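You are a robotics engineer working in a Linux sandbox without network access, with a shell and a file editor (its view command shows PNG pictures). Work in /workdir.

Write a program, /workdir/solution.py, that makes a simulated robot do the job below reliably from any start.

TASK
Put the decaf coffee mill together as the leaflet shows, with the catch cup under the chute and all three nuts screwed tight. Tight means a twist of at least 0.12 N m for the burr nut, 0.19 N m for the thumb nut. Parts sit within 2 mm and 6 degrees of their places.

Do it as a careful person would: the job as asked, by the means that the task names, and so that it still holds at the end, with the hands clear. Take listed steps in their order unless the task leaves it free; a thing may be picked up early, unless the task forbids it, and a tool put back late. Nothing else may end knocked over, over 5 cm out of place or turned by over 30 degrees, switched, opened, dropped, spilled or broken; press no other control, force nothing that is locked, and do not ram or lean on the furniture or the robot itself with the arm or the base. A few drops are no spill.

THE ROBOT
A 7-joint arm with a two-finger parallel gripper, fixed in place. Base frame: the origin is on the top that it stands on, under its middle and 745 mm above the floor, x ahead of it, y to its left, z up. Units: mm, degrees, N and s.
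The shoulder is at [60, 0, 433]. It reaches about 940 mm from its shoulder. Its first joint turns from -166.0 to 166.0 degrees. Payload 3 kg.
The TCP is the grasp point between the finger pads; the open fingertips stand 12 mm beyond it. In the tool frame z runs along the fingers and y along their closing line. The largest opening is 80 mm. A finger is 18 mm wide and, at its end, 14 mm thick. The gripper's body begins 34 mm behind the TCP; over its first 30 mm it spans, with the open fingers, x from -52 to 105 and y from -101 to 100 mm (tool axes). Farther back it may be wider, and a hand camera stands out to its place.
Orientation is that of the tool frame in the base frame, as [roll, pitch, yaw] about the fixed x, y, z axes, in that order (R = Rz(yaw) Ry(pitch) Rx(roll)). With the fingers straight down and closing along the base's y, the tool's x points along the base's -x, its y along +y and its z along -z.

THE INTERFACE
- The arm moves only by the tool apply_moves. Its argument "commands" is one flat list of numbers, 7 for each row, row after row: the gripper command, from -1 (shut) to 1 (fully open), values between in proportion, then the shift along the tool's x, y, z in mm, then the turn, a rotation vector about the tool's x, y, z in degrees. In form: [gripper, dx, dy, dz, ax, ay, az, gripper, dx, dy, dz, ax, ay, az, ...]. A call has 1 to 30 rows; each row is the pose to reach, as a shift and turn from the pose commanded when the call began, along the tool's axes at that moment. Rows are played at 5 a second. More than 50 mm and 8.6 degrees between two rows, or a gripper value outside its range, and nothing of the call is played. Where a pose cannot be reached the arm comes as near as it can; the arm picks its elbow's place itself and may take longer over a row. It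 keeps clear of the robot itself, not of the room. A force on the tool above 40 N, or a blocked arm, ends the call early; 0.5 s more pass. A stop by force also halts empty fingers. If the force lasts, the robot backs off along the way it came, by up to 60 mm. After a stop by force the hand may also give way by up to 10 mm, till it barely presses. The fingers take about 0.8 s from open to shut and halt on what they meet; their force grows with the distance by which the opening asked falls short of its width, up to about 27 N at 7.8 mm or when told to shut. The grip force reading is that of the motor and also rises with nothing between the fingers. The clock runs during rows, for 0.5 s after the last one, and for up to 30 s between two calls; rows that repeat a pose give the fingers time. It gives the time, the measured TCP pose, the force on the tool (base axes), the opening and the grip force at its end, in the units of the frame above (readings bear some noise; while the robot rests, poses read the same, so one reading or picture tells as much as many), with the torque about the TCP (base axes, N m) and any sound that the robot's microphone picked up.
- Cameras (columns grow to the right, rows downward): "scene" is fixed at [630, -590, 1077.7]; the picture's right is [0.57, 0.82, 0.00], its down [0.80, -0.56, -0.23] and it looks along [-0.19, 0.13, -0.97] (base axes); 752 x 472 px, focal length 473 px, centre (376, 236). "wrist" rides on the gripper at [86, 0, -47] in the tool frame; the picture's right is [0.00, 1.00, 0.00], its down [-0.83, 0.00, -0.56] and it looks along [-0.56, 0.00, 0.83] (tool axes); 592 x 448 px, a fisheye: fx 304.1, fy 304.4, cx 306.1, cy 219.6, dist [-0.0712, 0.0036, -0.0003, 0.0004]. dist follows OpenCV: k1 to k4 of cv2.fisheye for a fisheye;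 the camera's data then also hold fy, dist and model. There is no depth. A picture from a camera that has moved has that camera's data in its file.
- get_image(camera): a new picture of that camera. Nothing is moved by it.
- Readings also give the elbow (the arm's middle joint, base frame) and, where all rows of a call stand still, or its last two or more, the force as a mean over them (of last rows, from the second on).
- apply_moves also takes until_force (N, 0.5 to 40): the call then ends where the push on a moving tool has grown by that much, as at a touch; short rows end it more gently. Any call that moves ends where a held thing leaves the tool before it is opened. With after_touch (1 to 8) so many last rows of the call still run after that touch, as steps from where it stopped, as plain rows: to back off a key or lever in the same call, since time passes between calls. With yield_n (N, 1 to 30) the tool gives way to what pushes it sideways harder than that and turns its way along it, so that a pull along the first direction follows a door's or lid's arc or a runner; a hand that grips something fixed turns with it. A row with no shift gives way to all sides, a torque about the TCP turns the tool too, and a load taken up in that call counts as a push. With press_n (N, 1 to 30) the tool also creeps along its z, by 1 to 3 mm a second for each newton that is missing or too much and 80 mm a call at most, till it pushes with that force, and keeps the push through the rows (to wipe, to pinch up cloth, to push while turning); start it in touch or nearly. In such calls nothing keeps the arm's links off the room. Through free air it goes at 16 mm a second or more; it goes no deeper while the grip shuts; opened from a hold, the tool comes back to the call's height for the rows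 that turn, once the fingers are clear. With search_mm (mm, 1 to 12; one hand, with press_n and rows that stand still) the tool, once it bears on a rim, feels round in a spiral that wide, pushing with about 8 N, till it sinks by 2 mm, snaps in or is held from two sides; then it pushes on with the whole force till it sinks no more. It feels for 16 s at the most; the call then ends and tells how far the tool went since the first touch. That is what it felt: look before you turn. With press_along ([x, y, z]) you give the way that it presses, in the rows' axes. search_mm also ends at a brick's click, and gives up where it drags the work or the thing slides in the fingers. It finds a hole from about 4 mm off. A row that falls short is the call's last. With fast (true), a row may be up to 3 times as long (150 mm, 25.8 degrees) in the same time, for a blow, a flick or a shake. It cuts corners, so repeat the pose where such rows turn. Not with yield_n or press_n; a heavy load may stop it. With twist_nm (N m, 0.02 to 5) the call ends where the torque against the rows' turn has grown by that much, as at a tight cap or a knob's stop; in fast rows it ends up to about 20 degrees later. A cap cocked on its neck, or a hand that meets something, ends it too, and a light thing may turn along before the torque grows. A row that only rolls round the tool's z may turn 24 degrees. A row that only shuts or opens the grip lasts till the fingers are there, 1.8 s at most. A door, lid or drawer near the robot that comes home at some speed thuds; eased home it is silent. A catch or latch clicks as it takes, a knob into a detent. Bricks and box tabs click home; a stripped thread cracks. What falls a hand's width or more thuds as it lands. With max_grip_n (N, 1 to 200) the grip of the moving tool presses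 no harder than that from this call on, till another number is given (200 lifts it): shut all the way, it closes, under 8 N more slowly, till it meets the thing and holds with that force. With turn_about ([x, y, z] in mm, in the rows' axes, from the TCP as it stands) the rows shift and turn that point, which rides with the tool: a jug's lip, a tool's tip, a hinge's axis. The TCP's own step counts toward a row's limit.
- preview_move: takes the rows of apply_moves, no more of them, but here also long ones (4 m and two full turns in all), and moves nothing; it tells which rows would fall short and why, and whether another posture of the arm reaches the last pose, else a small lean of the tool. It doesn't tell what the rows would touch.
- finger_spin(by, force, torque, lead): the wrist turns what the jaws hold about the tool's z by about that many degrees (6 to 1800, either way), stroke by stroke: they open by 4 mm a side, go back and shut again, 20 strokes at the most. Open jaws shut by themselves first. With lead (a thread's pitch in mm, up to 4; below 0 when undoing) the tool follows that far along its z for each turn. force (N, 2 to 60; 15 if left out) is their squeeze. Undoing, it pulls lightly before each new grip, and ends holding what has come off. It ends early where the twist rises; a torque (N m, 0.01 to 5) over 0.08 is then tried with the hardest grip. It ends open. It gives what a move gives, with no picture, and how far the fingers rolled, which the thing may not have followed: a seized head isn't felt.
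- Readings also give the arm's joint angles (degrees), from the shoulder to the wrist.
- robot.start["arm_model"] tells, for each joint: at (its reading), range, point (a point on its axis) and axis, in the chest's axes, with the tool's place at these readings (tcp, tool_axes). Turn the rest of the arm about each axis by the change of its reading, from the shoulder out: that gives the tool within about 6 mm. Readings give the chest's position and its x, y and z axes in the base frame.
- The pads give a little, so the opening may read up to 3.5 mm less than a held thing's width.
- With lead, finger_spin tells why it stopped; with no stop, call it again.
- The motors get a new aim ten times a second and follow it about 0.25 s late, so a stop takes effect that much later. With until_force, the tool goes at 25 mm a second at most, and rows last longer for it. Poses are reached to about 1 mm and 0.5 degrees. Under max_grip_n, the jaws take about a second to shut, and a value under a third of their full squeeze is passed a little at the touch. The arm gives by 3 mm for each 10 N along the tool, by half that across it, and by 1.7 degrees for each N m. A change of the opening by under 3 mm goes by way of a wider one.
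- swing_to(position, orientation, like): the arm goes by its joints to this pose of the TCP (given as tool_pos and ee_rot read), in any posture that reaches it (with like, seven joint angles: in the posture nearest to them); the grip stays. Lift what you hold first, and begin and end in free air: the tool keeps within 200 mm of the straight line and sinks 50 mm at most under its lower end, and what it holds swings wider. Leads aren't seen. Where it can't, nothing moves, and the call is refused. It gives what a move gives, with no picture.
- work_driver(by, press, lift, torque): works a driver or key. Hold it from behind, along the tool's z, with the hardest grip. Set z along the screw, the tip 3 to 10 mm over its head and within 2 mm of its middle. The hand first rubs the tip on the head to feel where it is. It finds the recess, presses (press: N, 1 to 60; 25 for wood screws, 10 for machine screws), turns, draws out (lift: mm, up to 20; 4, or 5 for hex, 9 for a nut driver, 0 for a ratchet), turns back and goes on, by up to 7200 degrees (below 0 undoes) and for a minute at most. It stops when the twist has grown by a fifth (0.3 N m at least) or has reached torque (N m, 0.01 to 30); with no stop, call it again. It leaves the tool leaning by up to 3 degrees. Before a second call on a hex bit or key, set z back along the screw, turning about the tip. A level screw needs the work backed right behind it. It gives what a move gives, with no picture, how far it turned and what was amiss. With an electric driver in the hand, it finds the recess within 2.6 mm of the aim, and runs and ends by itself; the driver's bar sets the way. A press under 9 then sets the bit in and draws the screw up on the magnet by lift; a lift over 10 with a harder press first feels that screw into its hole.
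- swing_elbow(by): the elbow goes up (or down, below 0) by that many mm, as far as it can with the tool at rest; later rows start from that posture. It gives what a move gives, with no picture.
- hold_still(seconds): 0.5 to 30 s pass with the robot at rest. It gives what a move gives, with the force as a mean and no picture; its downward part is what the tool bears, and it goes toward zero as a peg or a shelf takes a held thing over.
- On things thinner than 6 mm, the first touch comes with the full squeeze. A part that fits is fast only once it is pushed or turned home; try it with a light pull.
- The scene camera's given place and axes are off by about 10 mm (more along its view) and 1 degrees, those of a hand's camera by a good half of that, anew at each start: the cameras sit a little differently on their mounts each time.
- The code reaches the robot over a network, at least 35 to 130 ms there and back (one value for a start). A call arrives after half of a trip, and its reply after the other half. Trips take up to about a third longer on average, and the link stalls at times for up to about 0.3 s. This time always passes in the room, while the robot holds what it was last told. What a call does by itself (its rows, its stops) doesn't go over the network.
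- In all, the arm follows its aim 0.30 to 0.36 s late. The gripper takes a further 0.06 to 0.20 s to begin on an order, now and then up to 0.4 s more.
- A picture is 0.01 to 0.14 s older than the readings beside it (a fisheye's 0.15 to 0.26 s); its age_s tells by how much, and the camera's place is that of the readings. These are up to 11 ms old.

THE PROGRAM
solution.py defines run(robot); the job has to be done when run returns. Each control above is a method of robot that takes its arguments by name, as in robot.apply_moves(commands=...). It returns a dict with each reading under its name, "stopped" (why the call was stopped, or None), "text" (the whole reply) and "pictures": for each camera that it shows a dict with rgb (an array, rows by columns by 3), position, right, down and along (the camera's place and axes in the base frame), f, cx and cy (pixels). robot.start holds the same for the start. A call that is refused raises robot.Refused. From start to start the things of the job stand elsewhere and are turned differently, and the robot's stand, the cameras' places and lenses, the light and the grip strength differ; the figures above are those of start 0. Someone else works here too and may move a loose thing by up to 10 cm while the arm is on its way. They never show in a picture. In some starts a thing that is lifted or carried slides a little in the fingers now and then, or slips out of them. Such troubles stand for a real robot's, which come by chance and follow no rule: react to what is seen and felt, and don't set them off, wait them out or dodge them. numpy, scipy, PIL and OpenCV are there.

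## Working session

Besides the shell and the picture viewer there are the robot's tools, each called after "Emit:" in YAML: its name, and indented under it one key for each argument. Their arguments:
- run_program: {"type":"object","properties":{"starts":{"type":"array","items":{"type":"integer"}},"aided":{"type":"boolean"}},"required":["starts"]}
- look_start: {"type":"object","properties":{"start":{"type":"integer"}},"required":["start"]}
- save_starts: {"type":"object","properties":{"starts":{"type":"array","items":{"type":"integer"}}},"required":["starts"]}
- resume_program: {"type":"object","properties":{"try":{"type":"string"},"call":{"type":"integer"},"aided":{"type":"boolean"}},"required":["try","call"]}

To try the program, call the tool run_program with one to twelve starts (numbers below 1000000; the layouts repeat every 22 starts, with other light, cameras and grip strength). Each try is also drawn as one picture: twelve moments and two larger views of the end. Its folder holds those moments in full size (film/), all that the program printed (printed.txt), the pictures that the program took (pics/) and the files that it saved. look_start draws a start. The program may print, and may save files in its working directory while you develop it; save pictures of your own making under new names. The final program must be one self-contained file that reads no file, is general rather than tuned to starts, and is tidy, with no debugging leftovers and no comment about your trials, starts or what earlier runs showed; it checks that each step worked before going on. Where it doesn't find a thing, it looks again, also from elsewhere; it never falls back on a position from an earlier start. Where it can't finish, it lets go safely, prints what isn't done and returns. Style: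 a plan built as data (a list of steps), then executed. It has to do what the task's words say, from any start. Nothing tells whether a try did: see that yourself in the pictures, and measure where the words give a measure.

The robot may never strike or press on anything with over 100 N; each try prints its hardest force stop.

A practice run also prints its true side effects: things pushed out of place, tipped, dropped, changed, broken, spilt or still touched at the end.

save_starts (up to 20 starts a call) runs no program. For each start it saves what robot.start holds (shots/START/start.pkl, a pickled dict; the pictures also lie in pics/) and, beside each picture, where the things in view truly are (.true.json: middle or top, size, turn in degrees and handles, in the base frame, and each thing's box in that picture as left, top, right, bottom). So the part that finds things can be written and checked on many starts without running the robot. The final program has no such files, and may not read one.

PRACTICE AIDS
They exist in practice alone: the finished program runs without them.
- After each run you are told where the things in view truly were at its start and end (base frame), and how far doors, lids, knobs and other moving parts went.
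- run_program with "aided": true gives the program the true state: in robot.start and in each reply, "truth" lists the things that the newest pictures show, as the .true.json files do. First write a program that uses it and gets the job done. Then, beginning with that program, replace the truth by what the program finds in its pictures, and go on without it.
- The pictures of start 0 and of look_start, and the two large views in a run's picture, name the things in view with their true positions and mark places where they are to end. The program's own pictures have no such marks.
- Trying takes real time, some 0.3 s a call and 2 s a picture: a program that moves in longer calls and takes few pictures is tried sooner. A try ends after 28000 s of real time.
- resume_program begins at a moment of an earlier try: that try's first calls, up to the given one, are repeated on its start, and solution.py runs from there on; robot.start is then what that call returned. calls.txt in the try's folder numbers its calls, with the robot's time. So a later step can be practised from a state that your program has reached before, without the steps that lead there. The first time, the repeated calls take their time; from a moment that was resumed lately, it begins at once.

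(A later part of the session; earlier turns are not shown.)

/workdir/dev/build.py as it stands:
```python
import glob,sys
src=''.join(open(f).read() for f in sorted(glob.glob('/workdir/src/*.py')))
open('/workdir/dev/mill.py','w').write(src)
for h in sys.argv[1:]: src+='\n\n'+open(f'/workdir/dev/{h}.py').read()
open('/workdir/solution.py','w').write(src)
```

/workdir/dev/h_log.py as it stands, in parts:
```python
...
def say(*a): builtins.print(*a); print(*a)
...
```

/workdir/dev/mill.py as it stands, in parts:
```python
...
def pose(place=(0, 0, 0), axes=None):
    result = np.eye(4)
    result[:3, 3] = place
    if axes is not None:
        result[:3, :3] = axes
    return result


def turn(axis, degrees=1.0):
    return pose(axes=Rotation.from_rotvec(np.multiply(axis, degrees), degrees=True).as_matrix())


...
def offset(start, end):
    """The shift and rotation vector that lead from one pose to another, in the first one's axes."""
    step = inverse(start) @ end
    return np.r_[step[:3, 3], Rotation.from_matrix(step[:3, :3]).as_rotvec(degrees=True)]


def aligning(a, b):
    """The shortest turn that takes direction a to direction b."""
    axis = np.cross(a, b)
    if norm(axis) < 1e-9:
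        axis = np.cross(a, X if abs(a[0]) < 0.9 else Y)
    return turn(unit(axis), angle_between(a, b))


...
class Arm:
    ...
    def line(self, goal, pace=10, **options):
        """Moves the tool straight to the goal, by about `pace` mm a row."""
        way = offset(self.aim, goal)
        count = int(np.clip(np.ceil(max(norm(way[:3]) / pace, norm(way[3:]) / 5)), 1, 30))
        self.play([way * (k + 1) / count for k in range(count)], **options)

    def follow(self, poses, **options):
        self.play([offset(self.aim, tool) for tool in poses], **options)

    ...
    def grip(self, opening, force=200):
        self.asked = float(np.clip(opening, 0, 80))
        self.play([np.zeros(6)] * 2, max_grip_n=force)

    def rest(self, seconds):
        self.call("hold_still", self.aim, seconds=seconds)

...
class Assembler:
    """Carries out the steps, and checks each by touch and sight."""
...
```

```bash
cd /workdir && cat > dev/h_x1.py <<'E'
def run(robot):
    r=robot.finger_spin(by=900,lead=1.25,torque=0.27)
    say(r['text'])
    m=robot.start['arm_model'] if 'arm_model' in robot.start else None
    if m: say(m['range'])
E
python3 dev/build.py h_log h_x1; ls runs/031_start129/film; grep -h "finge" runs/02[234]_*/log.txt | grep -v "by': -" | awk '{print}' | grep stopped | sed -E 's/.*p=\[ *([-0-9.]+) +([-0-9.]+) +([-0-9.]+) *\].*tilt=([0-9.]+) w=([0-9.]+).*rolled: ([0-9.]+) \| strokes: ([0-9]+) \| stopped: (.{12}).*/\3 \4 \5 \6 \7 \8/' | sort -n | awk '{printf "%s;", $0} END {print ""}' | sed 's/the twist at//g' | cut -c1-2500
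```

```text
00_1406s.png
01_1534s.png
02_1534s.png
03_1534s.png
04_1536s.png
05_1536s.png
06_1538s.png
07_1538s.png
08_1540s.png
09_1541s.png
10_1541s.png
11_1541s.png
174.96 1.0 34.1 357.0 5 ;175. 1.0 33.7 601.0 7 ;175.81 0.8 33.2 760.0 7 ;176.02 0.4 34.7 370.0 4 ;176.06 0.9 32.8 368.0 5 ;176.47 0.9 33.2 357.0 5 ;176.55 1.4 35.2 374.0 5 ;176.59 1.1 33.6 406.0 5 ;176.85 0.8 33.7 372.0 5 ;177.16 2.2 34.1 571.0 6 ;177.36 0.6 34.2 352.0 5 ;177.66 1.3 33.7 420.0 5 ;177.76 1.0 33.7 607.0 6 ;177.85 1.1 33.7 574.0 6 ;178.08 1.0 32.7 661.0 7 ;178.13 0.6 33.4 449.0 5 ;178.42 2.5 34.0 230.0 4 ;178.47 1.1 33.8 578.0 6 ;178.89 1.3 32.9 498.0 6 ;179.8 1.5 33.7 556.0 5 ;180.2 1.2 34.9 374.0 5 ;188.32 1.5 40.4 227.0 4 ;189.54 1.0 38.4 350.0 7 ;189.92 1.2 37.9 344.0 5 ;189.94 1.6 38.0 330.0 5 ;190.38 0.5 40.1 732.0 7 ;190.38 0.8 38.2 325.0 5 ;190.41 1.3 38.0 570.0 5 ;190.46 1.1 39.3 627.0 6 ;190.5 1.2 38.5 315.0 4 ;190.68 1.2 40.5 602.0 6 ;190.73 1.0 38.4 465.0 5 ;190.74 1.9 38.7 860.0 8 ;190.94 0.5 38.4 299.0 4 ;190.95 0.5 38.3 571.0 5 ;190.96 0.4 38.1 304.0 4 ;191.03 0.8 39.4 445.0 5 ;191.18 0.2 38.2 425.0 5 ;191.28 0.5 39.2 540.0 6 ;191.66 1.4 40.2 646.0 6 ;191.67 0.5 39.5 225.0 4 ;191.8 1.2 38.2 529.0 6 ;191.85 0.6 38.2 214.0 4 ;192.05 0.9 38.2 338.0 4 it turns too;192.11 0.9 39.2 228.0 4 ;192.2 0.9 37.8 650.0 6 ;192.24 0.5 37.9 381.0 6 ;192.7 0.9 38.2 484.0 5 ;192.76 1.1 38.8 425.0 5 ;192.82 1.2 39.0 604.0 7 ;193.01 1.1 38.1 585.0 5 ;193.74 0.6 39.2 407.0 5 ;193.76 0.9 38.0 485.0 6 ;193.78 1.7 38.1 325.0 5 ;194.29 0.5 38.0 263.0 4 it turns too;194.29 0.7 38.0 201.0 4 ;194.53 1.8 39.1 538.0 6 ;194.54 1.2 39.2 407.0 5 ;194.65 0.8 37.8 364.0 5 ;195.18 1.9 39.1 830.0 7 ;195.44 1.5 38.2 280.0 4 it turns too;195.86 1.0 38.0 313.0 4 ;196.05 1.3 37.8 486.0 6 it turns too;196.32 2.4 37.7 157.0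 4 ;196.72 2.5 39.1 387.0 5 it turns too;197.03 0.2 39.1 285.0 4 ;
```

Emit:
resume_program:
  try: "029_start129"
  call: 475

```text
start 129: the program ran to its end; ended at 1530 s after 1 calls; force stops 0; side effects: none; picture: runs/032_start129/film.png
truly, at the start (base frame, mm): catch cup middle [616.0, 58.0, 43.0], turned -131.0 degrees; sweeper wheel middle [583.0, 164.0, 15.0], turned -152.0 degrees; cone burr middle [567.0, -201.0, 22.0], turned -130.0 degrees; burr chamber middle [526.0, -93.0, 28.0], turned -98.0 degrees; ring burr middle [295.0, -24.0, 17.0], turned 159.0 degrees; bridge plate middle [279.0, 124.0, 28.0], turned 135.0 degrees; spring middle [536.0, 84.0, 35.0], turned -172.0 degrees; spring middle [411.0, 146.0, 35.0], turned -41.0 degrees; hopper middle [201.0, 216.0, 52.0], turned 135.0 degrees; hopper lid middle [374.0, 368.0, 25.0], turned 41.0 degrees; burr nut middle [656.0, -133.0, 20.0], turned -65.0 degrees; thumb nut middle [231.0, 46.0, 7.0], turned 106.0 degrees; thumb nut middle [443.0, 301.0, 10.0], turned -97.0 degrees
truly, at the end (base frame, mm): catch cup middle [455.0, 66.0, 58.0], turned -86.0 degrees; burr chamber middle [416.0, 27.0, 136.0], turned 135.0 degrees; ring burr middle [403.0, 15.0, 155.0], turned 158.0 degrees; bridge plate middle [403.0, 15.0, 170.0], turned -46.0 degrees; spring middle [434.0, -16.0, 143.0], turned 128.0 degrees; spring middle [372.0, 46.0, 143.0], turned 169.0 degrees; hopper middle [201.0, 216.0, 52.0], turned 135.0 degrees; hopper lid middle [376.0, 370.0, 24.0], turned 40.0 degrees; burr nut middle [403.0, 14.0, 170.0], turned 10.0 degrees; thumb nut middle [434.0, -17.0, 181.0], turned 28.0 degrees; thumb nut middle [372.0, 46.0, 181.0], turned 146.0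 degrees; mill base middle [425.0, 36.0, 100.0], turned 135.0 degrees; blue parts board middle [453.0, 64.0, 14.0], turned 135.0 degrees; coffee mill leaflet middle [397.0, -355.0, 133.0], turned 127.0 degrees
time_s: 1529.6
tool_pos: [371.6, 45.4, 191.8]
ee_rot: [179.0, -0.1, 44.9]
contact_force: [0.4, 0.3, 0.5]
mean force: [-0.17, -0.08, 0.03]
wrist_torque: [0.01, 0.03, 0.0]
gripper_width: 38.2
gripper_force: 0.1
joint angles: [-55.9, -9.9, 75.1, 169.6, 35.3, 15.1, 119.8]
elbow: [107.7, 71.2, 749.8]
chest position: [-0.1, -0.0, 433.0]
chest axes: [[1.0, 0.0, 0.0], [0.0, 1.0, 0.0], [0.0, 0.0, 1.0]]
fingers rolled: 710.0
strokes: 7
[[-164.0, 164.0], [-99.0, 99.0], [-164.0, 164.0], [6.0, 174.0], [-164.0, 164.0], [-33.0, 179.0], [-209.0, 119.0]]
```

```bash
cd /workdir && cat > dev/h_x1.py <<'E'
def run(robot):
    a=Assembler(robot); arm=a.arm; arm.asked=arm.opening; opening=arm.opening
    def nut():
        T=robot.get_image(camera='scene').get('truth') or []
        return [t['yaw'] for t in T if t['name'] in('mill base','thumb nut')]
    for stroke in range(4):
        arm.line(arm.aim @ turn(Z, -90))
        arm.grip(0); arm.rest(0.5)
        say('gripped',arm.opening,arm.force,arm.torque,arm.joints,nut(),[l for l in arm.text.split('\n') if 'gripper_force' in l])
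        out=[]
        for k in range(9):
            arm.line(arm.aim @ turn(Z,10)); out.append(round(arm.torque[2],2))
        say(np.array(out),arm.force,nut())
        arm.grip(opening)
E
python3 dev/build.py h_log h_x1
```

```text
(no output)
```

Emit:
resume_program:
  try: "029_start129"
  call: 475
  aided: true

```text
start 129: the program ran to its end; ended at 1545 s after 60 calls; force stops 0; side effects: none; picture: runs/033_start129/film.png
truly, at the start (base frame, mm): catch cup middle [616.0, 58.0, 43.0], turned -131.0 degrees; sweeper wheel middle [583.0, 164.0, 15.0], turned -152.0 degrees; cone burr middle [567.0, -201.0, 22.0], turned -130.0 degrees; burr chamber middle [526.0, -93.0, 28.0], turned -98.0 degrees; ring burr middle [295.0, -24.0, 17.0], turned 159.0 degrees; bridge plate middle [279.0, 124.0, 28.0], turned 135.0 degrees; spring middle [536.0, 84.0, 35.0], turned -172.0 degrees; spring middle [411.0, 146.0, 35.0], turned -41.0 degrees; hopper middle [201.0, 216.0, 52.0], turned 135.0 degrees; hopper lid middle [374.0, 368.0, 25.0], turned 41.0 degrees; burr nut middle [656.0, -133.0, 20.0], turned -65.0 degrees; thumb nut middle [231.0, 46.0, 7.0], turned 106.0 degrees; thumb nut middle [443.0, 301.0, 10.0], turned -97.0 degrees
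truly, at the end (base frame, mm): catch cup middle [455.0, 66.0, 58.0], turned -86.0 degrees; burr chamber middle [416.0, 27.0, 136.0], turned 135.0 degrees; ring burr middle [403.0, 15.0, 155.0], turned 158.0 degrees; bridge plate middle [403.0, 15.0, 170.0], turned -46.0 degrees; spring middle [435.0, -16.0, 143.0], turned 128.0 degrees; spring middle [372.0, 46.0, 143.0], turned 169.0 degrees; hopper middle [201.0, 216.0, 52.0], turned 135.0 degrees; hopper lid middle [376.0, 370.0, 24.0], turned 40.0 degrees; burr nut middle [403.0, 14.0, 170.0], turned 10.0 degrees; thumb nut middle [434.0, -17.0, 181.0], turned 28.0 degrees; thumb nut middle [372.0, 46.0, 181.0], turned 147.0 degrees; mill base middle [425.0, 36.0, 100.0], turned 135.0 degrees; blue parts board middle [453.0, 64.0, 14.0], turned 135.0 degrees; coffee mill leaflet middle [397.0, -355.0, 133.0], turned 127.0 degrees
gripped 25.1 [ 1.5 -0.5  0. ] [-0.01  0.04  0.05] [ -14.    -4.7   24.6  171.3    4.9   12.6 -119.1] [28.0, 71.0, 135.0] ['gripper_force: 44.6']
[ 0.05  0.06  0.08  0.04  0.02 -0.03  0.01  0.06  0.07] [ 0.8 -1.2 -1. ] [28.0, -19.0, 135.0]
gripped 23.9 [ 0.9 -0.6 -0.5] [-0.08 -0.06  0.04] [ -10.    -4.4   19.9  171.4    3.1   12.1 -117.9] [28.0, -19.0, 135.0] ['gripper_force: 44.1']
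[ 0.    0.04  0.07  0.12  0.07 -0.01  0.14  0.13  0.02] [ 1.8 -1.   0.2] [28.0, -108.0, 135.0]
gripped 24.9 [-0.1  2.7  1.5] [ 0.    0.11 -0.06] [  -6.8   -4.2   16.3  171.3    0.5   12.2 -115.8] [28.0, -108.0, 135.0] ['gripper_force: 44.0']
[0.13 0.12 0.21 0.19 0.12 0.21 0.18 0.15 0.05] [-1.   0.2  2.2] [28.0, 179.0, 135.0]
gripped 25.4 [-0.3  0.7  1.1] [0.03 0.14 0.01] [  -3.4   -4.5   12.6  171.4   -0.4   12.3 -115.3] [28.0, 179.0, 135.0] ['gripper_force: 44.0']
[0.27 0.14 0.19 0.24 0.41 0.49 0.34 0.07 0.62] [-1.  -1.8  0.1] [28.0, 147.0, 135.0]
```

```bash
cd /workdir && cat > dev/h_x1.py <<'E'
def run(robot):
    a=Assembler(robot); arm=a.arm; arm.asked=arm.opening; opening=arm.opening
    def nut():
        T=robot.get_image(camera='scene').get('truth') or []
        return [t['yaw'] for t in T if t['name'] in('thumb nut',)][1]%360
    home=arm.aim @ turn(Z,-60)
    for limit in (0.08,0.08,0.12,0.12,0.16,0.16,0.2,0.2,0.24,0.24,0.28,0.28,0.32,0.32,0.36,0.4,0.45):
        arm.line(home)
        arm.grip(0); t0=arm.torque[2]; w=arm.opening; n0=nut()
        arm.follow([arm.aim @ turn(Z, 2*angle) for angle in range(1, 31)], twist_nm=limit)
        say(limit,'w',w,'T0',t0,'T1',arm.torque[2],'hand',round(offset(home,arm.tool)[5]),'nut',n0,nut(),arm.stopped[:18])
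        arm.grip(opening)
E
python3 dev/build.py h_log h_x1
```

```text
(no output)
```

Emit:
resume_program:
  try: "029_start129"
  call: 475
  aided: true

```text
start 129: the program ran to its end; ended at 1599 s after 102 calls; force stops 0; side effects: none; picture: runs/034_start129/film.png
truly, at the start (base frame, mm): catch cup middle [616.0, 58.0, 43.0], turned -131.0 degrees; sweeper wheel middle [583.0, 164.0, 15.0], turned -152.0 degrees; cone burr middle [567.0, -201.0, 22.0], turned -130.0 degrees; burr chamber middle [526.0, -93.0, 28.0], turned -98.0 degrees; ring burr middle [295.0, -24.0, 17.0], turned 159.0 degrees; bridge plate middle [279.0, 124.0, 28.0], turned 135.0 degrees; spring middle [536.0, 84.0, 35.0], turned -172.0 degrees; spring middle [411.0, 146.0, 35.0], turned -41.0 degrees; hopper middle [201.0, 216.0, 52.0], turned 135.0 degrees; hopper lid middle [374.0, 368.0, 25.0], turned 41.0 degrees; burr nut middle [656.0, -133.0, 20.0], turned -65.0 degrees; thumb nut middle [231.0, 46.0, 7.0], turned 106.0 degrees; thumb nut middle [443.0, 301.0, 10.0], turned -97.0 degrees
truly, at the end (base frame, mm): catch cup middle [455.0, 66.0, 58.0], turned -86.0 degrees; cone burr middle [403.0, 15.0, 152.0], turned -86.0 degrees; burr chamber middle [416.0, 27.0, 136.0], turned 135.0 degrees; ring burr middle [403.0, 15.0, 155.0], turned 158.0 degrees; bridge plate middle [403.0, 15.0, 170.0], turned -46.0 degrees; spring middle [435.0, -16.0, 143.0], turned 129.0 degrees; spring middle [372.0, 46.0, 143.0], turned 169.0 degrees; hopper middle [202.0, 216.0, 52.0], turned 135.0 degrees; hopper lid middle [376.0, 370.0, 24.0], turned 40.0 degrees; burr nut middle [403.0, 14.0, 170.0], turned 10.0 degrees; thumb nut middle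 [434.0, -17.0, 181.0], turned 28.0 degrees; thumb nut middle [372.0, 46.0, 181.0], turned 167.0 degrees; mill base middle [425.0, 36.0, 100.0], turned 135.0 degrees; blue parts board middle [453.0, 64.0, 14.0], turned 135.0 degrees; coffee mill leaflet middle [397.0, -355.0, 133.0], turned 127.0 degrees
0.08 w 24.8 T0 0.01 T1 -0.03 hand 60 nut 71.0 10.0 
0.08 w 24.7 T0 -0.02 T1 0.09 hand 60 nut 10.0 313.0 
0.12 w 24.2 T0 -0.06 T1 0.02 hand 60 nut 313.0 252.0 
0.12 w 24.8 T0 -0.03 T1 0.03 hand 12 nut 252.0 240.0 stopped in row 7: 
0.16 w 24.0 T0 -0.02 T1 -0.18 hand 36 nut 240.0 204.0 stopped in row 20:
0.16 w 23.9 T0 -0.01 T1 -0.17 hand 0 nut 204.0 203.0 stopped in row 3: 
0.2 w 24.4 T0 -0.02 T1 -0.15 hand 2 nut 204.0 201.0 stopped in row 3: 
0.2 w 24.1 T0 -0.07 T1 -0.22 hand 8 nut 201.0 194.0 stopped in row 6: 
0.24 w 24.7 T0 -0.04 T1 -0.2 hand 7 nut 195.0 194.0 stopped in row 6: 
0.24 w 24.5 T0 -0.03 T1 -0.1 hand 8 nut 194.0 194.0 stopped in row 5: 
0.28 w 24.4 T0 0.0 T1 -0.22 hand 35 nut 194.0 168.0 stopped in row 20:
0.28 w 24.2 T0 0.01 T1 -0.19 hand 1 nut 169.0 168.0 stopped in row 3: 
0.32 w 23.9 T0 -0.15 T1 -0.21 hand 1 nut 168.0 167.0 stopped in row 3: 
0.32 w 23.9 T0 0.06 T1 -0.15 hand 2 nut 168.0 167.0 stopped in row 3: 
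0.36 w 23.8 T0 0.16 T1 -0.11 hand 1 nut 167.0 167.0 stopped in row 3: 
0.4 w 24.1 T0 0.0 T1 -0.2 hand 1 nut 167.0 167.0 stopped in row 3: 
0.45 w 24.0 T0 0.0 T1 -0.13 hand 2 nut 167.0 167.0 stopped in row 4:
```

```bash
cd /workdir && cat > dev/h_x1.py <<'E'
def run(robot):
    a=Assembler(robot); arm=a.arm; arm.asked=arm.opening; opening=arm.opening
    def nut():
        T=robot.get_image(camera='scene').get('truth') or []
        return [t['yaw'] for t in T if t['name'] in('thumb nut',)][1]%360
    home=arm.aim @ turn(Z,-80)
    for _ in range(2):
        arm.line(home); arm.grip(0); arm.line(arm.aim@turn(Z,80)); arm.grip(opening)
    limit=0.08; n0=nut()
    for k in range(26):
        arm.line(home)
        arm.grip(0); t0=[]
        for _ in range(4): arm.rest(0.5); t0.append(arm.torque[2])
        w=arm.opening
        arm.follow([arm.aim @ turn(Z, 0.35*angle) for angle in range(1, 31)], twist_nm=limit); st=arm.stopped[11:18]
        t1=[arm.torque[2]]
        for _ in range(3): arm.rest(0.5); t1.append(arm.torque[2])
        n1=nut()
        say(round(limit,2),'T0',np.array(t0),'T1',np.array(t1),'hand',round(offset(home,arm.tool)[5]),'nut',n0,n1,st); n0=n1
        if st: limit+=0.03
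        arm.grip(opening)
E
python3 dev/build.py h_log h_x1
```

```text
(no output)
```

Emit:
resume_program:
  try: "029_start129"
  call: 475
  aided: true

```text
start 129: the program ran to its end; ended at 2029 s after 321 calls; force stops 0; side effects: none; picture: runs/035_start129/film.png
truly, at the start (base frame, mm): catch cup middle [616.0, 58.0, 43.0], turned -131.0 degrees; sweeper wheel middle [583.0, 164.0, 15.0], turned -152.0 degrees; cone burr middle [567.0, -201.0, 22.0], turned -130.0 degrees; burr chamber middle [526.0, -93.0, 28.0], turned -98.0 degrees; ring burr middle [295.0, -24.0, 17.0], turned 159.0 degrees; bridge plate middle [279.0, 124.0, 28.0], turned 135.0 degrees; spring middle [536.0, 84.0, 35.0], turned -172.0 degrees; spring middle [411.0, 146.0, 35.0], turned -41.0 degrees; hopper middle [201.0, 216.0, 52.0], turned 135.0 degrees; hopper lid middle [374.0, 368.0, 25.0], turned 41.0 degrees; burr nut middle [656.0, -133.0, 20.0], turned -65.0 degrees; thumb nut middle [231.0, 46.0, 7.0], turned 106.0 degrees; thumb nut middle [443.0, 301.0, 10.0], turned -97.0 degrees
truly, at the end (base frame, mm): catch cup middle [455.0, 65.0, 58.0], turned -86.0 degrees; cone burr middle [402.0, 15.0, 152.0], turned -87.0 degrees; burr chamber middle [415.0, 28.0, 136.0], turned 134.0 degrees; ring burr middle [402.0, 15.0, 155.0], turned 158.0 degrees; bridge plate middle [403.0, 15.0, 170.0], turned -47.0 degrees; spring middle [434.0, -17.0, 143.0], turned 128.0 degrees; spring middle [372.0, 46.0, 143.0], turned 168.0 degrees; hopper middle [202.0, 216.0, 52.0], turned 135.0 degrees; hopper lid middle [378.0, 372.0, 23.0], turned 40.0 degrees; burr nut middle [403.0, 15.0, 170.0], turned 9.0 degrees; thumb nut middle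 [434.0, -17.0, 181.0], turned 28.0 degrees; thumb nut middle [372.0, 46.0, 181.0], turned 146.0 degrees; mill base middle [425.0, 36.0, 100.0], turned 135.0 degrees; blue parts board middle [453.0, 64.0, 14.0], turned 135.0 degrees; coffee mill leaflet middle [397.0, -355.0, 133.0], turned 127.0 degrees
0.08 T0 [-0.02  0.05  0.03 -0.03] T1 [ 0.05  0.01 -0.08  0.09] hand 2 nut 274.0 272.0 row 9: 
0.11 T0 [-0.06  0.06 -0.02 -0.01] T1 [ 0.01 -0.02  0.02  0.04] hand 11 nut 272.0 261.0 
0.11 T0 [ 0.   -0.02  0.02  0.01] T1 [0.03 0.11 0.11 0.07] hand 6 nut 261.0 254.0 row 19:
0.14 T0 [ 0.02 -0.03 -0.02  0.03] T1 [ 0.01  0.05  0.06 -0.02] hand 3 nut 254.0 254.0 row 9: 
0.17 T0 [-0.04 -0.05 -0.02 -0.01] T1 [ 0.08  0.04  0.03 -0.04] hand 10 nut 254.0 248.0 
0.17 T0 [0.01 0.   0.02 0.02] T1 [-0.06 -0.05  0.   -0.05] hand 6 nut 248.0 243.0 row 21:
0.2 T0 [ 0.04 -0.04  0.08 -0.04] T1 [ 0.18  0.1  -0.01  0.03] hand 10 nut 243.0 234.0 
0.2 T0 [0.08 0.04 0.04 0.07] T1 [ 0.12  0.18  0.01 -0.02] hand 10 nut 234.0 223.0 
0.2 T0 [ 0.06  0.06 -0.01  0.04] T1 [0.19 0.15 0.   0.11] hand 10 nut 223.0 214.0 
0.2 T0 [-0.09  0.   -0.08  0.01] T1 [-0.03  0.07  0.04  0.02] hand 10 nut 214.0 212.0 row 30:
0.23 T0 [ 0.   -0.01 -0.06  0.03] T1 [ 0.01 -0.02 -0.08 -0.05] hand 9 nut 212.0 210.0 
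0.23 T0 [ 0.02  0.    0.02 -0.06] T1 [ 0.16  0.1   0.02 -0.05] hand 10 nut 210.0 204.0 
0.23 T0 [-0.06  0.02  0.04  0.04] T1 [0.19 0.2  0.08 0.13] hand 9 nut 204.0 195.0 
0.23 T0 [0.08 0.13 0.12 0.1 ] T1 [0.   0.02 0.05 0.16] hand 0 nut 195.0 194.0 row 5: 
0.26 T0 [0.03 0.07 0.13 0.16] T1 [0.25 0.07 0.11 0.16] hand 10 nut 194.0 183.0 
0.26 T0 [-0.01  0.    0.03  0.05] T1 [-0.07  0.07  0.05 -0.01] hand 9 nut 183.0 178.0 row 30:
0.29 T0 [-0.01 -0.05 -0.04  0.02] T1 [ 0.14 -0.02  0.08  0.08] hand 9 nut 178.0 177.0 
0.29 T0 [-0.11  0.03 -0.05 -0.09] T1 [ 0.22  0.08 -0.04  0.03] hand 9 nut 177.0 176.0 
0.29 T0 [-0.05 -0.06 -0.08 -0.08] T1 [ 0.14  0.08  0.03 -0.03] hand 10 nut 176.0 176.0 
0.29 T0 [-0.04 -0.06 -0.07 -0.04] T1 [ 0.08  0.1  -0.11  0.01] hand 10 nut 176.0 175.0 
0.29 T0 [0.05 0.08 0.08 0.06] T1 [ 0.03 -0.01  0.02 -0.04] hand 9 nut 175.0 174.0 
0.29 T0 [-0.07 -0.05 -0.09 -0.09] T1 [ 0.08 -0.01 -0.01 -0.06] hand 9 nut 174.0 172.0 
0.29 T0 [-0.06 -0.07 -0.03  0.05] T1 [ 0.01  0.03 -0.06 -0.09] hand 10 nut 172.0 170.0 
0.29 T0 [-0.04  0.1   0.03 -0.04] T1 [ 0.26  0.04 -0.03  0.08] hand 9 nut 170.0 165.0 
0.29 T0 [0.03 0.09 0.09 0.07] T1 [ 0.23  0.1   0.06 -0.02] hand 9 nut 165.0 157.0 
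0.29 T0 [0.23 0.23 0.09 0.06] T1 [0.32 0.12 0.26 0.13] hand 9 nut 157.0 146.0
```

```bash
cd /workdir && cat > dev/h_x1.py <<'E'
def run(robot):
    a=Assembler(robot); arm=a.arm; arm.asked=arm.opening; opening=arm.opening
    def nut():
        T=robot.get_image(camera='wrist').get('truth') or []
        return ([t['yaw']%360 for t in T if t['name'] in('burr nut',)]+[None])[0]
    say(arm.tool[:3,3],arm.joints,nut())
    home=pose(arm.aim[:3,3],aligning(arm.aim[:3,2],-Z)[:3,:3]@arm.aim[:3,:3]) @ turn(Z,-80-arm.joints[6])
    n0=nut(); still=0
    for k in range(26):
        arm.line(home)
        arm.grip(0)
        out=[]
        for _ in range(3):
            arm.follow([arm.aim @ turn(Z, 2*angle) for angle in range(1, 6)]); out.append(arm.torque[2])
            snd=[l for l in arm.text.split('\n') if 'ound' in l]
            if snd: say(snd)
        n1=nut()
        say(np.array(out),'nut',n0,n1)
        arm.grip(opening)
        still+= n1 is not None and abs(n1-n0)<2; n0=n1
        if still==3: break
E
python3 dev/build.py h_log h_x1
```

```text
(no output)
```

Emit:
resume_program:
  try: "029_start129"
  call: 192
  aided: true

```text
start 129: the program ran to its end; ended at 607 s after 79 calls; force stops 0; side effects: none; picture: runs/036_start129/film.png
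truly, at the start (base frame, mm): catch cup middle [616.0, 58.0, 43.0], turned -131.0 degrees; sweeper wheel middle [583.0, 164.0, 15.0], turned -152.0 degrees; cone burr middle [567.0, -201.0, 22.0], turned -130.0 degrees; burr chamber middle [526.0, -93.0, 28.0], turned -98.0 degrees; ring burr middle [295.0, -24.0, 17.0], turned 159.0 degrees; bridge plate middle [279.0, 124.0, 28.0], turned 135.0 degrees; spring middle [536.0, 84.0, 35.0], turned -172.0 degrees; spring middle [411.0, 146.0, 35.0], turned -41.0 degrees; hopper middle [201.0, 216.0, 52.0], turned 135.0 degrees; hopper lid middle [374.0, 368.0, 25.0], turned 41.0 degrees; burr nut middle [656.0, -133.0, 20.0], turned -65.0 degrees; thumb nut middle [231.0, 46.0, 7.0], turned 106.0 degrees; thumb nut middle [443.0, 301.0, 10.0], turned -97.0 degrees
truly, at the end (base frame, mm): catch cup middle [455.0, 66.0, 58.0], turned -86.0 degrees; sweeper wheel middle [403.0, 14.0, 134.0], turned -16.0 degrees; cone burr middle [402.0, 15.0, 152.0], turned -86.0 degrees; burr chamber middle [526.0, -93.0, 28.0], turned -98.0 degrees; ring burr middle [295.0, -24.0, 17.0], turned 160.0 degrees; bridge plate middle [279.0, 124.0, 28.0], turned 135.0 degrees; spring middle [536.0, 84.0, 35.0], turned -172.0 degrees; spring middle [411.0, 146.0, 35.0], turned -41.0 degrees; hopper middle [201.0, 216.0, 52.0], turned 135.0 degrees; hopper lid middle [375.0, 369.0, 24.0], turned 41.0 degrees; burr nut middle [403.0, 15.0, 170.0], turned 10.0 degrees; thumb nut middle [231.0, 46.0, 7.0], turned 106.0 degrees; thumb nut middle [443.0, 301.0, 10.0], turned -97.0 degrees; mill base middle [425.0, 36.0, 100.0], turned 135.0 degrees; blue parts board middle [453.0, 64.0, 14.0], turned 135.0 degrees; coffee mill leaflet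 middle [397.0, -355.0, 133.0], turned 127.0 degrees
[403.   14.2 178.1] [ -2.2   2.8   4.8 165.4   3.1  12.4 -34.8] 223.0
[ 0.03 -0.04  0.04] nut 223.0 192.0
[0.01 0.03 0.03] nut 192.0 163.0
[0.03 0.03 0.07] nut 163.0 132.0
[0.05 0.03 0.06] nut 132.0 102.0
[ 0.02 -0.01  0.05] nut 102.0 72.0
[0.02 0.07 0.02] nut 72.0 42.0
[0.04 0.16 0.19] nut 42.0 13.0
[0.35 0.27 0.14] nut 13.0 10.0
[0.31 0.24 0.08] nut 10.0 10.0
[0.32 0.28 0.08] nut 10.0 10.0
[0.33 0.25 0.08] nut 10.0 10.0
```

```bash
cd /workdir && ls dev/h_*; wc -l dev/h_*.py | tail -20; cat dev/h_trace.py | cut -c1-260; grep -n "\.mill" src/[ghi]_*.py | wc -l
```

```text
dev/h_known.py
dev/h_log.py
dev/h_low.py
dev/h_quick.py
dev/h_survey.py
dev/h_trace.py
dev/h_x1.py
dev/h_x2.py
dev/h_x3.py
    8 dev/h_known.py
   25 dev/h_log.py
   39 dev/h_low.py
    5 dev/h_quick.py
    8 dev/h_survey.py
   56 dev/h_trace.py
   21 dev/h_x1.py
   16 dev/h_x2.py
   11 dev/h_x3.py
  189 total
_truth=[]
_pic=Arm.picture
_npic=[0]; _hands=[]
def _picture(self,camera='wrist'):
    self.call("hold_still", self.aim, seconds=0.5); r=self.robot.get_image(camera=camera)
    _truth[:]=r.get('truth') or []; _npic[0]+=1
    return r['pictures'][camera]
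Arm.picture=_picture
def _c(p): return carry(p.frame,(p.kind.skin.min(0)+p.kind.skin.max(0))/2)
def _vs(p):
    if p is None: return 'None'
    o=f'{p.kind.name} {_c(p).round(1)} tilt {p.tilt:.1f} sc {p.score:.2f} pic{_npic[0]}'
    T=[t for t in _truth if t['name']==p.kind.name]
    if T:
        t=min(T,key=lambda t:norm(t['centre']-_c(p))); o+=f" TRUE d={(t['centre']-_c(p)).round(1)} tilt {t['tilt']}"
    return o
def _wrap(cls,name,after=None,before=None):
    f=getattr(cls,name)
    def g(self,*a,**k):
        b=before(self,*a) if before else None; t=time.process_time()
        r=f(self,*a,**k)
        if after: print(f' {name} ({time.process_time()-t:.0f}s):',after(self,r,b,*a))
        return r
    setattr(cls,name,g)
def _lean(T): return int(round(90-angle_between(T[:3,0],Z)))
def _plan(s,r,b,*a):
    if r is None: return None
    h,p,q=r[-3:]; return f'hold lean {h.lean} at {h.tool[:3,3]} c{h.cost:.1f} pick lean {_lean(p.way[0])} c{p.cost:.1f} o{p.opening} put lean {_lean(q.way[0])} c{q.cost:.1f}'
def _inhand(s,r,b):
    l=s.workplace.load; p=Part(l.kind,s.arm.tool@l.frame).rated([r])
    _hands.append(dict(pic=_npic[0],kind=STOCK.index(l.kind),before=b.frame,after=l.frame,tool=s.arm.tool,mount=s.workplace.mount,opening=s.arm.opening,truth=[t for t in _truth if t['name']==l.kind.name])); pickle.dump(_hands,open('hands.pkl','wb'))
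    return f'moved {(l.middle-b.middle).round(1)} turned {offset(pose(axes=b.frame[:3,:3].T),pose(axes=l.frame[:3,:3].T))[3:].round(1)} '+_vs(p)
_wrap(Finder,'examine',lambda s,r,b,p:_vs(r))
_wrap(Finder,'search',lambda s,r,b,*a:[f"{p.kind.name[:7]} {p.score:.2f} {p.tilt:.0f}" for p in s.workplace.loose if p not in b]+['missing',[k.name for k in s.missing()]],lambda s,*a:list(s.workplace.loose))
_wrap(Planner,'direct',_plan); _wrap(Planner,'by_parking',_plan)
_wrap(Assembler,'look_in_hand',_inhand,lambda s:s.workplace.load)
_wrap(Nook,'access',lambda s,r,b:r and f'{s.part.kind.name} lean {r[0].lean} gap {-r[1].cost:.1f} o {r[1].opening:.0f} n {len(r[1].way)}')
_wrap(Planner,'parking',lambda s,r,b:r and f'lean {_lean(r.way[0])} at {r.way[0][:3,3].round()} tilt {Part(s.part.kind,r.way[0]@r.held).tilt:.0f}')
_wrap(Assembler,'prepare',lambda s,r,b,*a:'')
_states=[]
def _begin(s,st):
    W=s.workplace; print('==',st.words,f'cpu {time.process_time():.0f}')
    _states.append(dict(t=s.arm.text.split()[1],mill=W.mill,mount=W.mount,leaflet=W.fixed[4].frame,table=s.finder.table.frame,loose=[(STOCK.index(p.kind),p.frame,p.score) for p in W.loose],n=len(W.built),joints=s.arm.joints,tool=s.arm.tool))
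    pickle.dump(_states,open('states.pkl','wb'))
_wrap(Assembler,'carry_out',None,_begin)
_fit=Part.fitted
def _fitted(self,*a,**k):
    r=_fit(self,*a,**k)
    import sys
    if sys._getframe(1).f_code.co_name in('look_at_seat','take'): print('  ',sys._getframe(1).f_code.co_name,(r.middle-self.middle).round(1),'z',r.frame[2,3].round(1),_vs(r))
    return r
Part.fitted=_fitted
_p0=print
def print(*a,**k):
    if a and a[0] in('Trouble:','Stopped:','Not done:'): builtins.print(*a)
    _p0(*a,**k)
26
```

```bash
cd /workdir && cat dev/h_known.py dev/h_quick.py dev/h_x2.py dev/h_x3.py | cut -c1-300; cat dev/data.py | cut -c1-220 | head -40; cat dev/lg.sh dev/lf.sh; ls runs | tr '\n' ' ' | cut -c1-1800
```

```text
import os,glob
def known(robot):
    s=int(os.getcwd().split('start')[1].split('_')[0])
    r=[r for r in sorted(glob.glob(f'/workdir/runs/0[01]*_start{s}')) if os.path.exists(r+'/survey.pkl')][-1]
    d=pickle.load(open(r+'/survey.pkl','rb')); M=d['mill']; W=Workplace(robot); W.mill=M; W.mount=d['mount']; W.unseen=95
    W.fixed+=[Body(BOARD,M),Body(PEGS+RESTS,M),Body(MILL+SWITCH,M),Body(LEAFLET_STAND,d['leaflet'])]
    W.loose=[Part(STOCK[x[1]],x[2],1.0) for x in pickle.load(open('/workdir/v/gt.pkl','rb')) if x[0]==s]
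    return W
def _stock(self):
    W=known(self.workplace.arm.robot); w=self.workplace
    w.mill,w.mount,w.unseen,w.fixed,w.loose=W.mill,W.mount,W.unseen,W.fixed,W.loose
    self.table=Body([Box((-900,0,-30),(900,800,0))],w.mill@pose((0,-270,0)))
Finder.take_stock=_stock
def plan(W,x,y):
    o=[]
    for yaw in range(0,360,30):
      for l in (0,10,15,20):
        tool=W.mill@pose((x,y,34))@turn(X,l)@turn(Z,yaw)@turn(X,180)
        q,ok=W.kinematics.solve([tool,pose(40*Z)@tool])
        c=clearance([W.fixed[3]]+W.loose,pose(12*Z)@tool,*hand_balls(0,4),10); g=W.arm_gap(q)
        if ok.all() and c>0 and g>0: o.append((l,yaw,tool,q))
    return min(o,key=lambda a:a[0])
def run(robot):
    W=known(robot); P=Planner(W); arm=W.arm
    arm.grip(0)
    for (x,y) in ((0,-76),(-45,-95)):
        l,yaw,tool,q=plan(W,x,y)
        W.travel(pose(40*Z)@tool,q[1]); arm.line(pose(12*Z)@tool); arm.line(tool,0.5,until_force=3)
        say(x,y,l,'tip z',lowest(arm.tool[None],hand_balls(0,4)[0]),arm.stopped); W.view(); arm.rise(60)
def run(robot):
    W=Workplace(robot); arm=W.arm; cam=robot.start['pictures']['scene']; eye=np.array(cam['position']); al=unit(cam['along'])
    c=eye+300*unit(al+(-0.25,0.25,0)); up=unit(eye-c); out=unit(np.cross(np.cross(up,c),up)); side=np.cross(up,out); res=[]
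    arm.rise(150)
    for x,z in ((up,out),(side,out),(-up,out),(-side,out),(unit(up+side),out),(unit(-up+side),out),(out,up),(side,up),(-out,up)):
        R=np.array([x,np.cross(z,x),z]).T; T=pose(c,R)@pose((0,0,70))
        try:
            arm.call('swing_to',T,position=T[:3,3].tolist(),orientation=Rotation.from_matrix(R).as_euler('xyz',degrees=True).tolist())
            p=arm.picture('scene'); res.append((arm.tool,p,arm.joints))
        except Trouble as e: say(str(e)[:80])
    pickle.dump(res,open('hand.pkl','wb'))
import os; os.environ["OMP_NUM_THREADS"]=os.environ["OPENBLAS_NUM_THREADS"]="1"
import sys; sys.path.insert(0,'/workdir/dev')
from mill import *
import pickle,time,json,glob,os
from PIL import Image
from tile import tile
np.set_printoptions(precision=2,suppress=True,linewidth=170)
def pic(f):
    p=json.load(open(f[:-4]+'.json')); p['rgb']=np.array(Image.open(f).convert('RGB')); return p
def load(run,mount=np.eye(4)):
    return [View(pic(f),mount) for f in sorted(glob.glob(run+'/pics/*_wrist.png'))[1:]]
def truth(s):
    T={}
    for f in glob.glob(f'/workdir/shots/{s%22}/pics/*.true.json'):
        for t in json.load(open(f))['things']: T[(t['name'],tuple(t['centre']))]=t
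    return list(T.values())
MILLS={0:(276,-375,90),10:(460,1,135)}
def tmill(s):
    m=[(*t['centre'][:2],t['yaw']) for t in truth(s) if t['name']=='mill base'] or [MILLS[s%22]]
    return pose((*m[0][:2],0))@turn(Z,m[0][2])@pose((0,31,0))
def over(v,bodies,centre=None,half=60,out=300,gain=1.0,spacing=3,label=''):
    c=v.project(bodies[0].middle if centre is None else centre); sc=out/(2*half)
    A=np.array([[sc,0,(half-c[0])*sc],[0,sc,(half-c[1])*sc]])
    im=cv2.warpAffine(v.rgb,A,(out,out),flags=cv2.INTER_CUBIC); im=(255*(im/255.)**(1/gain)).astype(np.uint8)
    for b,col in zip(bodies,[(0,255,0),(255,0,255),(255,255,0),(0,255,255)]*9):
        for q in v.trace(b,spacing)[1]@A[:,:2].T+A[:,2]: cv2.circle(im,(int(round(q[0])),int(round(q[1]))),1 if out>250 else 0,col,-1)
    cv2.putText(im,label,(3,13),0,0.42,(255,255,0),1)
    return im
RUNS={int(r.split('start')[1]):r for r in sorted(glob.glob('/workdir/runs/00[789]_*')+glob.glob('/workdir/runs/011_*')) if os.path.exists(r+'/survey.pkl')}
def scene(s):
    r=RUNS[s]; d=pickle.load(open(r+'/survey.pkl','rb')); M=d['mill']
    fixed=[Body(ROBOT_TRUNK),Body(ROBOT_PLATE),Body(BOARD,M),Body(PEGS+RESTS,M),Body(MILL+SWITCH,M),Body(LEAFLET_STAND,d['leaflet'])]
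    return load(r,d['mount']),M,fixed
def table_body(vs,M):
    sc,e=best_standing(vs,[Box((-500,0,-1),(500,1,0))],M@pose((0,-300,0)),[0],around(70,1),[0],1,8)
    return Body([Box((-900,0,-30),(900,800,0))],e),sc
def true_parts(s):
    import re
    return [t for t in truth(s) if t['name'] in [k.name for k in STOCK]]
def centre(p): return carry(p.frame,(p.kind.skin.min(0)+p.kind.skin.max(0))/2)
#!/bin/bash
# brief log: lg.sh run [pattern-from]
grep -v "^   \[" $1/log.txt | grep -v "^Done" | sed 's/  */ /g; s/\[ /[/g' | cut -c1-${2:-150}
#!/bin/bash
# full log, compact: reads stdin
sed 's/  */ /g; s/\[ /[/g; s/ \]/]/g; s/ e=[^]]*]//; s/Tz=[^ ]*//; s/np.float64//g; s/swing_to was refused: //; s/the commanded pose.*//; s/max_grip_n/g/; s/until_force/uf/' | sed -E '/swing/s/F=\[[^]]*\]//' | cut -c1-${1:-170}
002_start1 004_start7 005_start11 006_start16 007_start16 007_start7 007_start8 008_start0 008_start1 008_start10 008_start12 008_start2 008_start3 008_start4 008_start5 008_start6 008_start9 009_start11 009_start13 009_start14 009_start15 009_start17 009_start18 009_start19 009_start20 009_start21 010_start11 011_start19 012_start9 013_start14 014_start14 015_start9 016_start14 016_start9 017_start14 017_start2 017_start9 018_start27 018_start28 018_start29 018_start38 019_start25 019_start27 019_start28 019_start35 019_start38 019_start43 020_start0 021_start8 022_start22 022_start25 022_start30 022_start35 022_start37 022_start40 023_start23 023_start26 023_start32 023_start34 023_start47 023_start49 023_start52 023_start59 024_start33 024_start36 024_start39 024_start41 024_start42 024_start48 024_start62 024_start65 025_start41 026_start41 027_start41 028_start110 028_start111 028_start112 028_start113 028_start114 028_start115 028_start116 028_start117 028_start118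 028_start119 028_start120 029_start121 029_start122 029_start123 029_start124 029_start125 029_start126 029_start127 029_start128 029_start129 029_start130 029_start131 030_start129 031_start129 032_start129 033_start129 034_start129 035_start129 036_start129 
```

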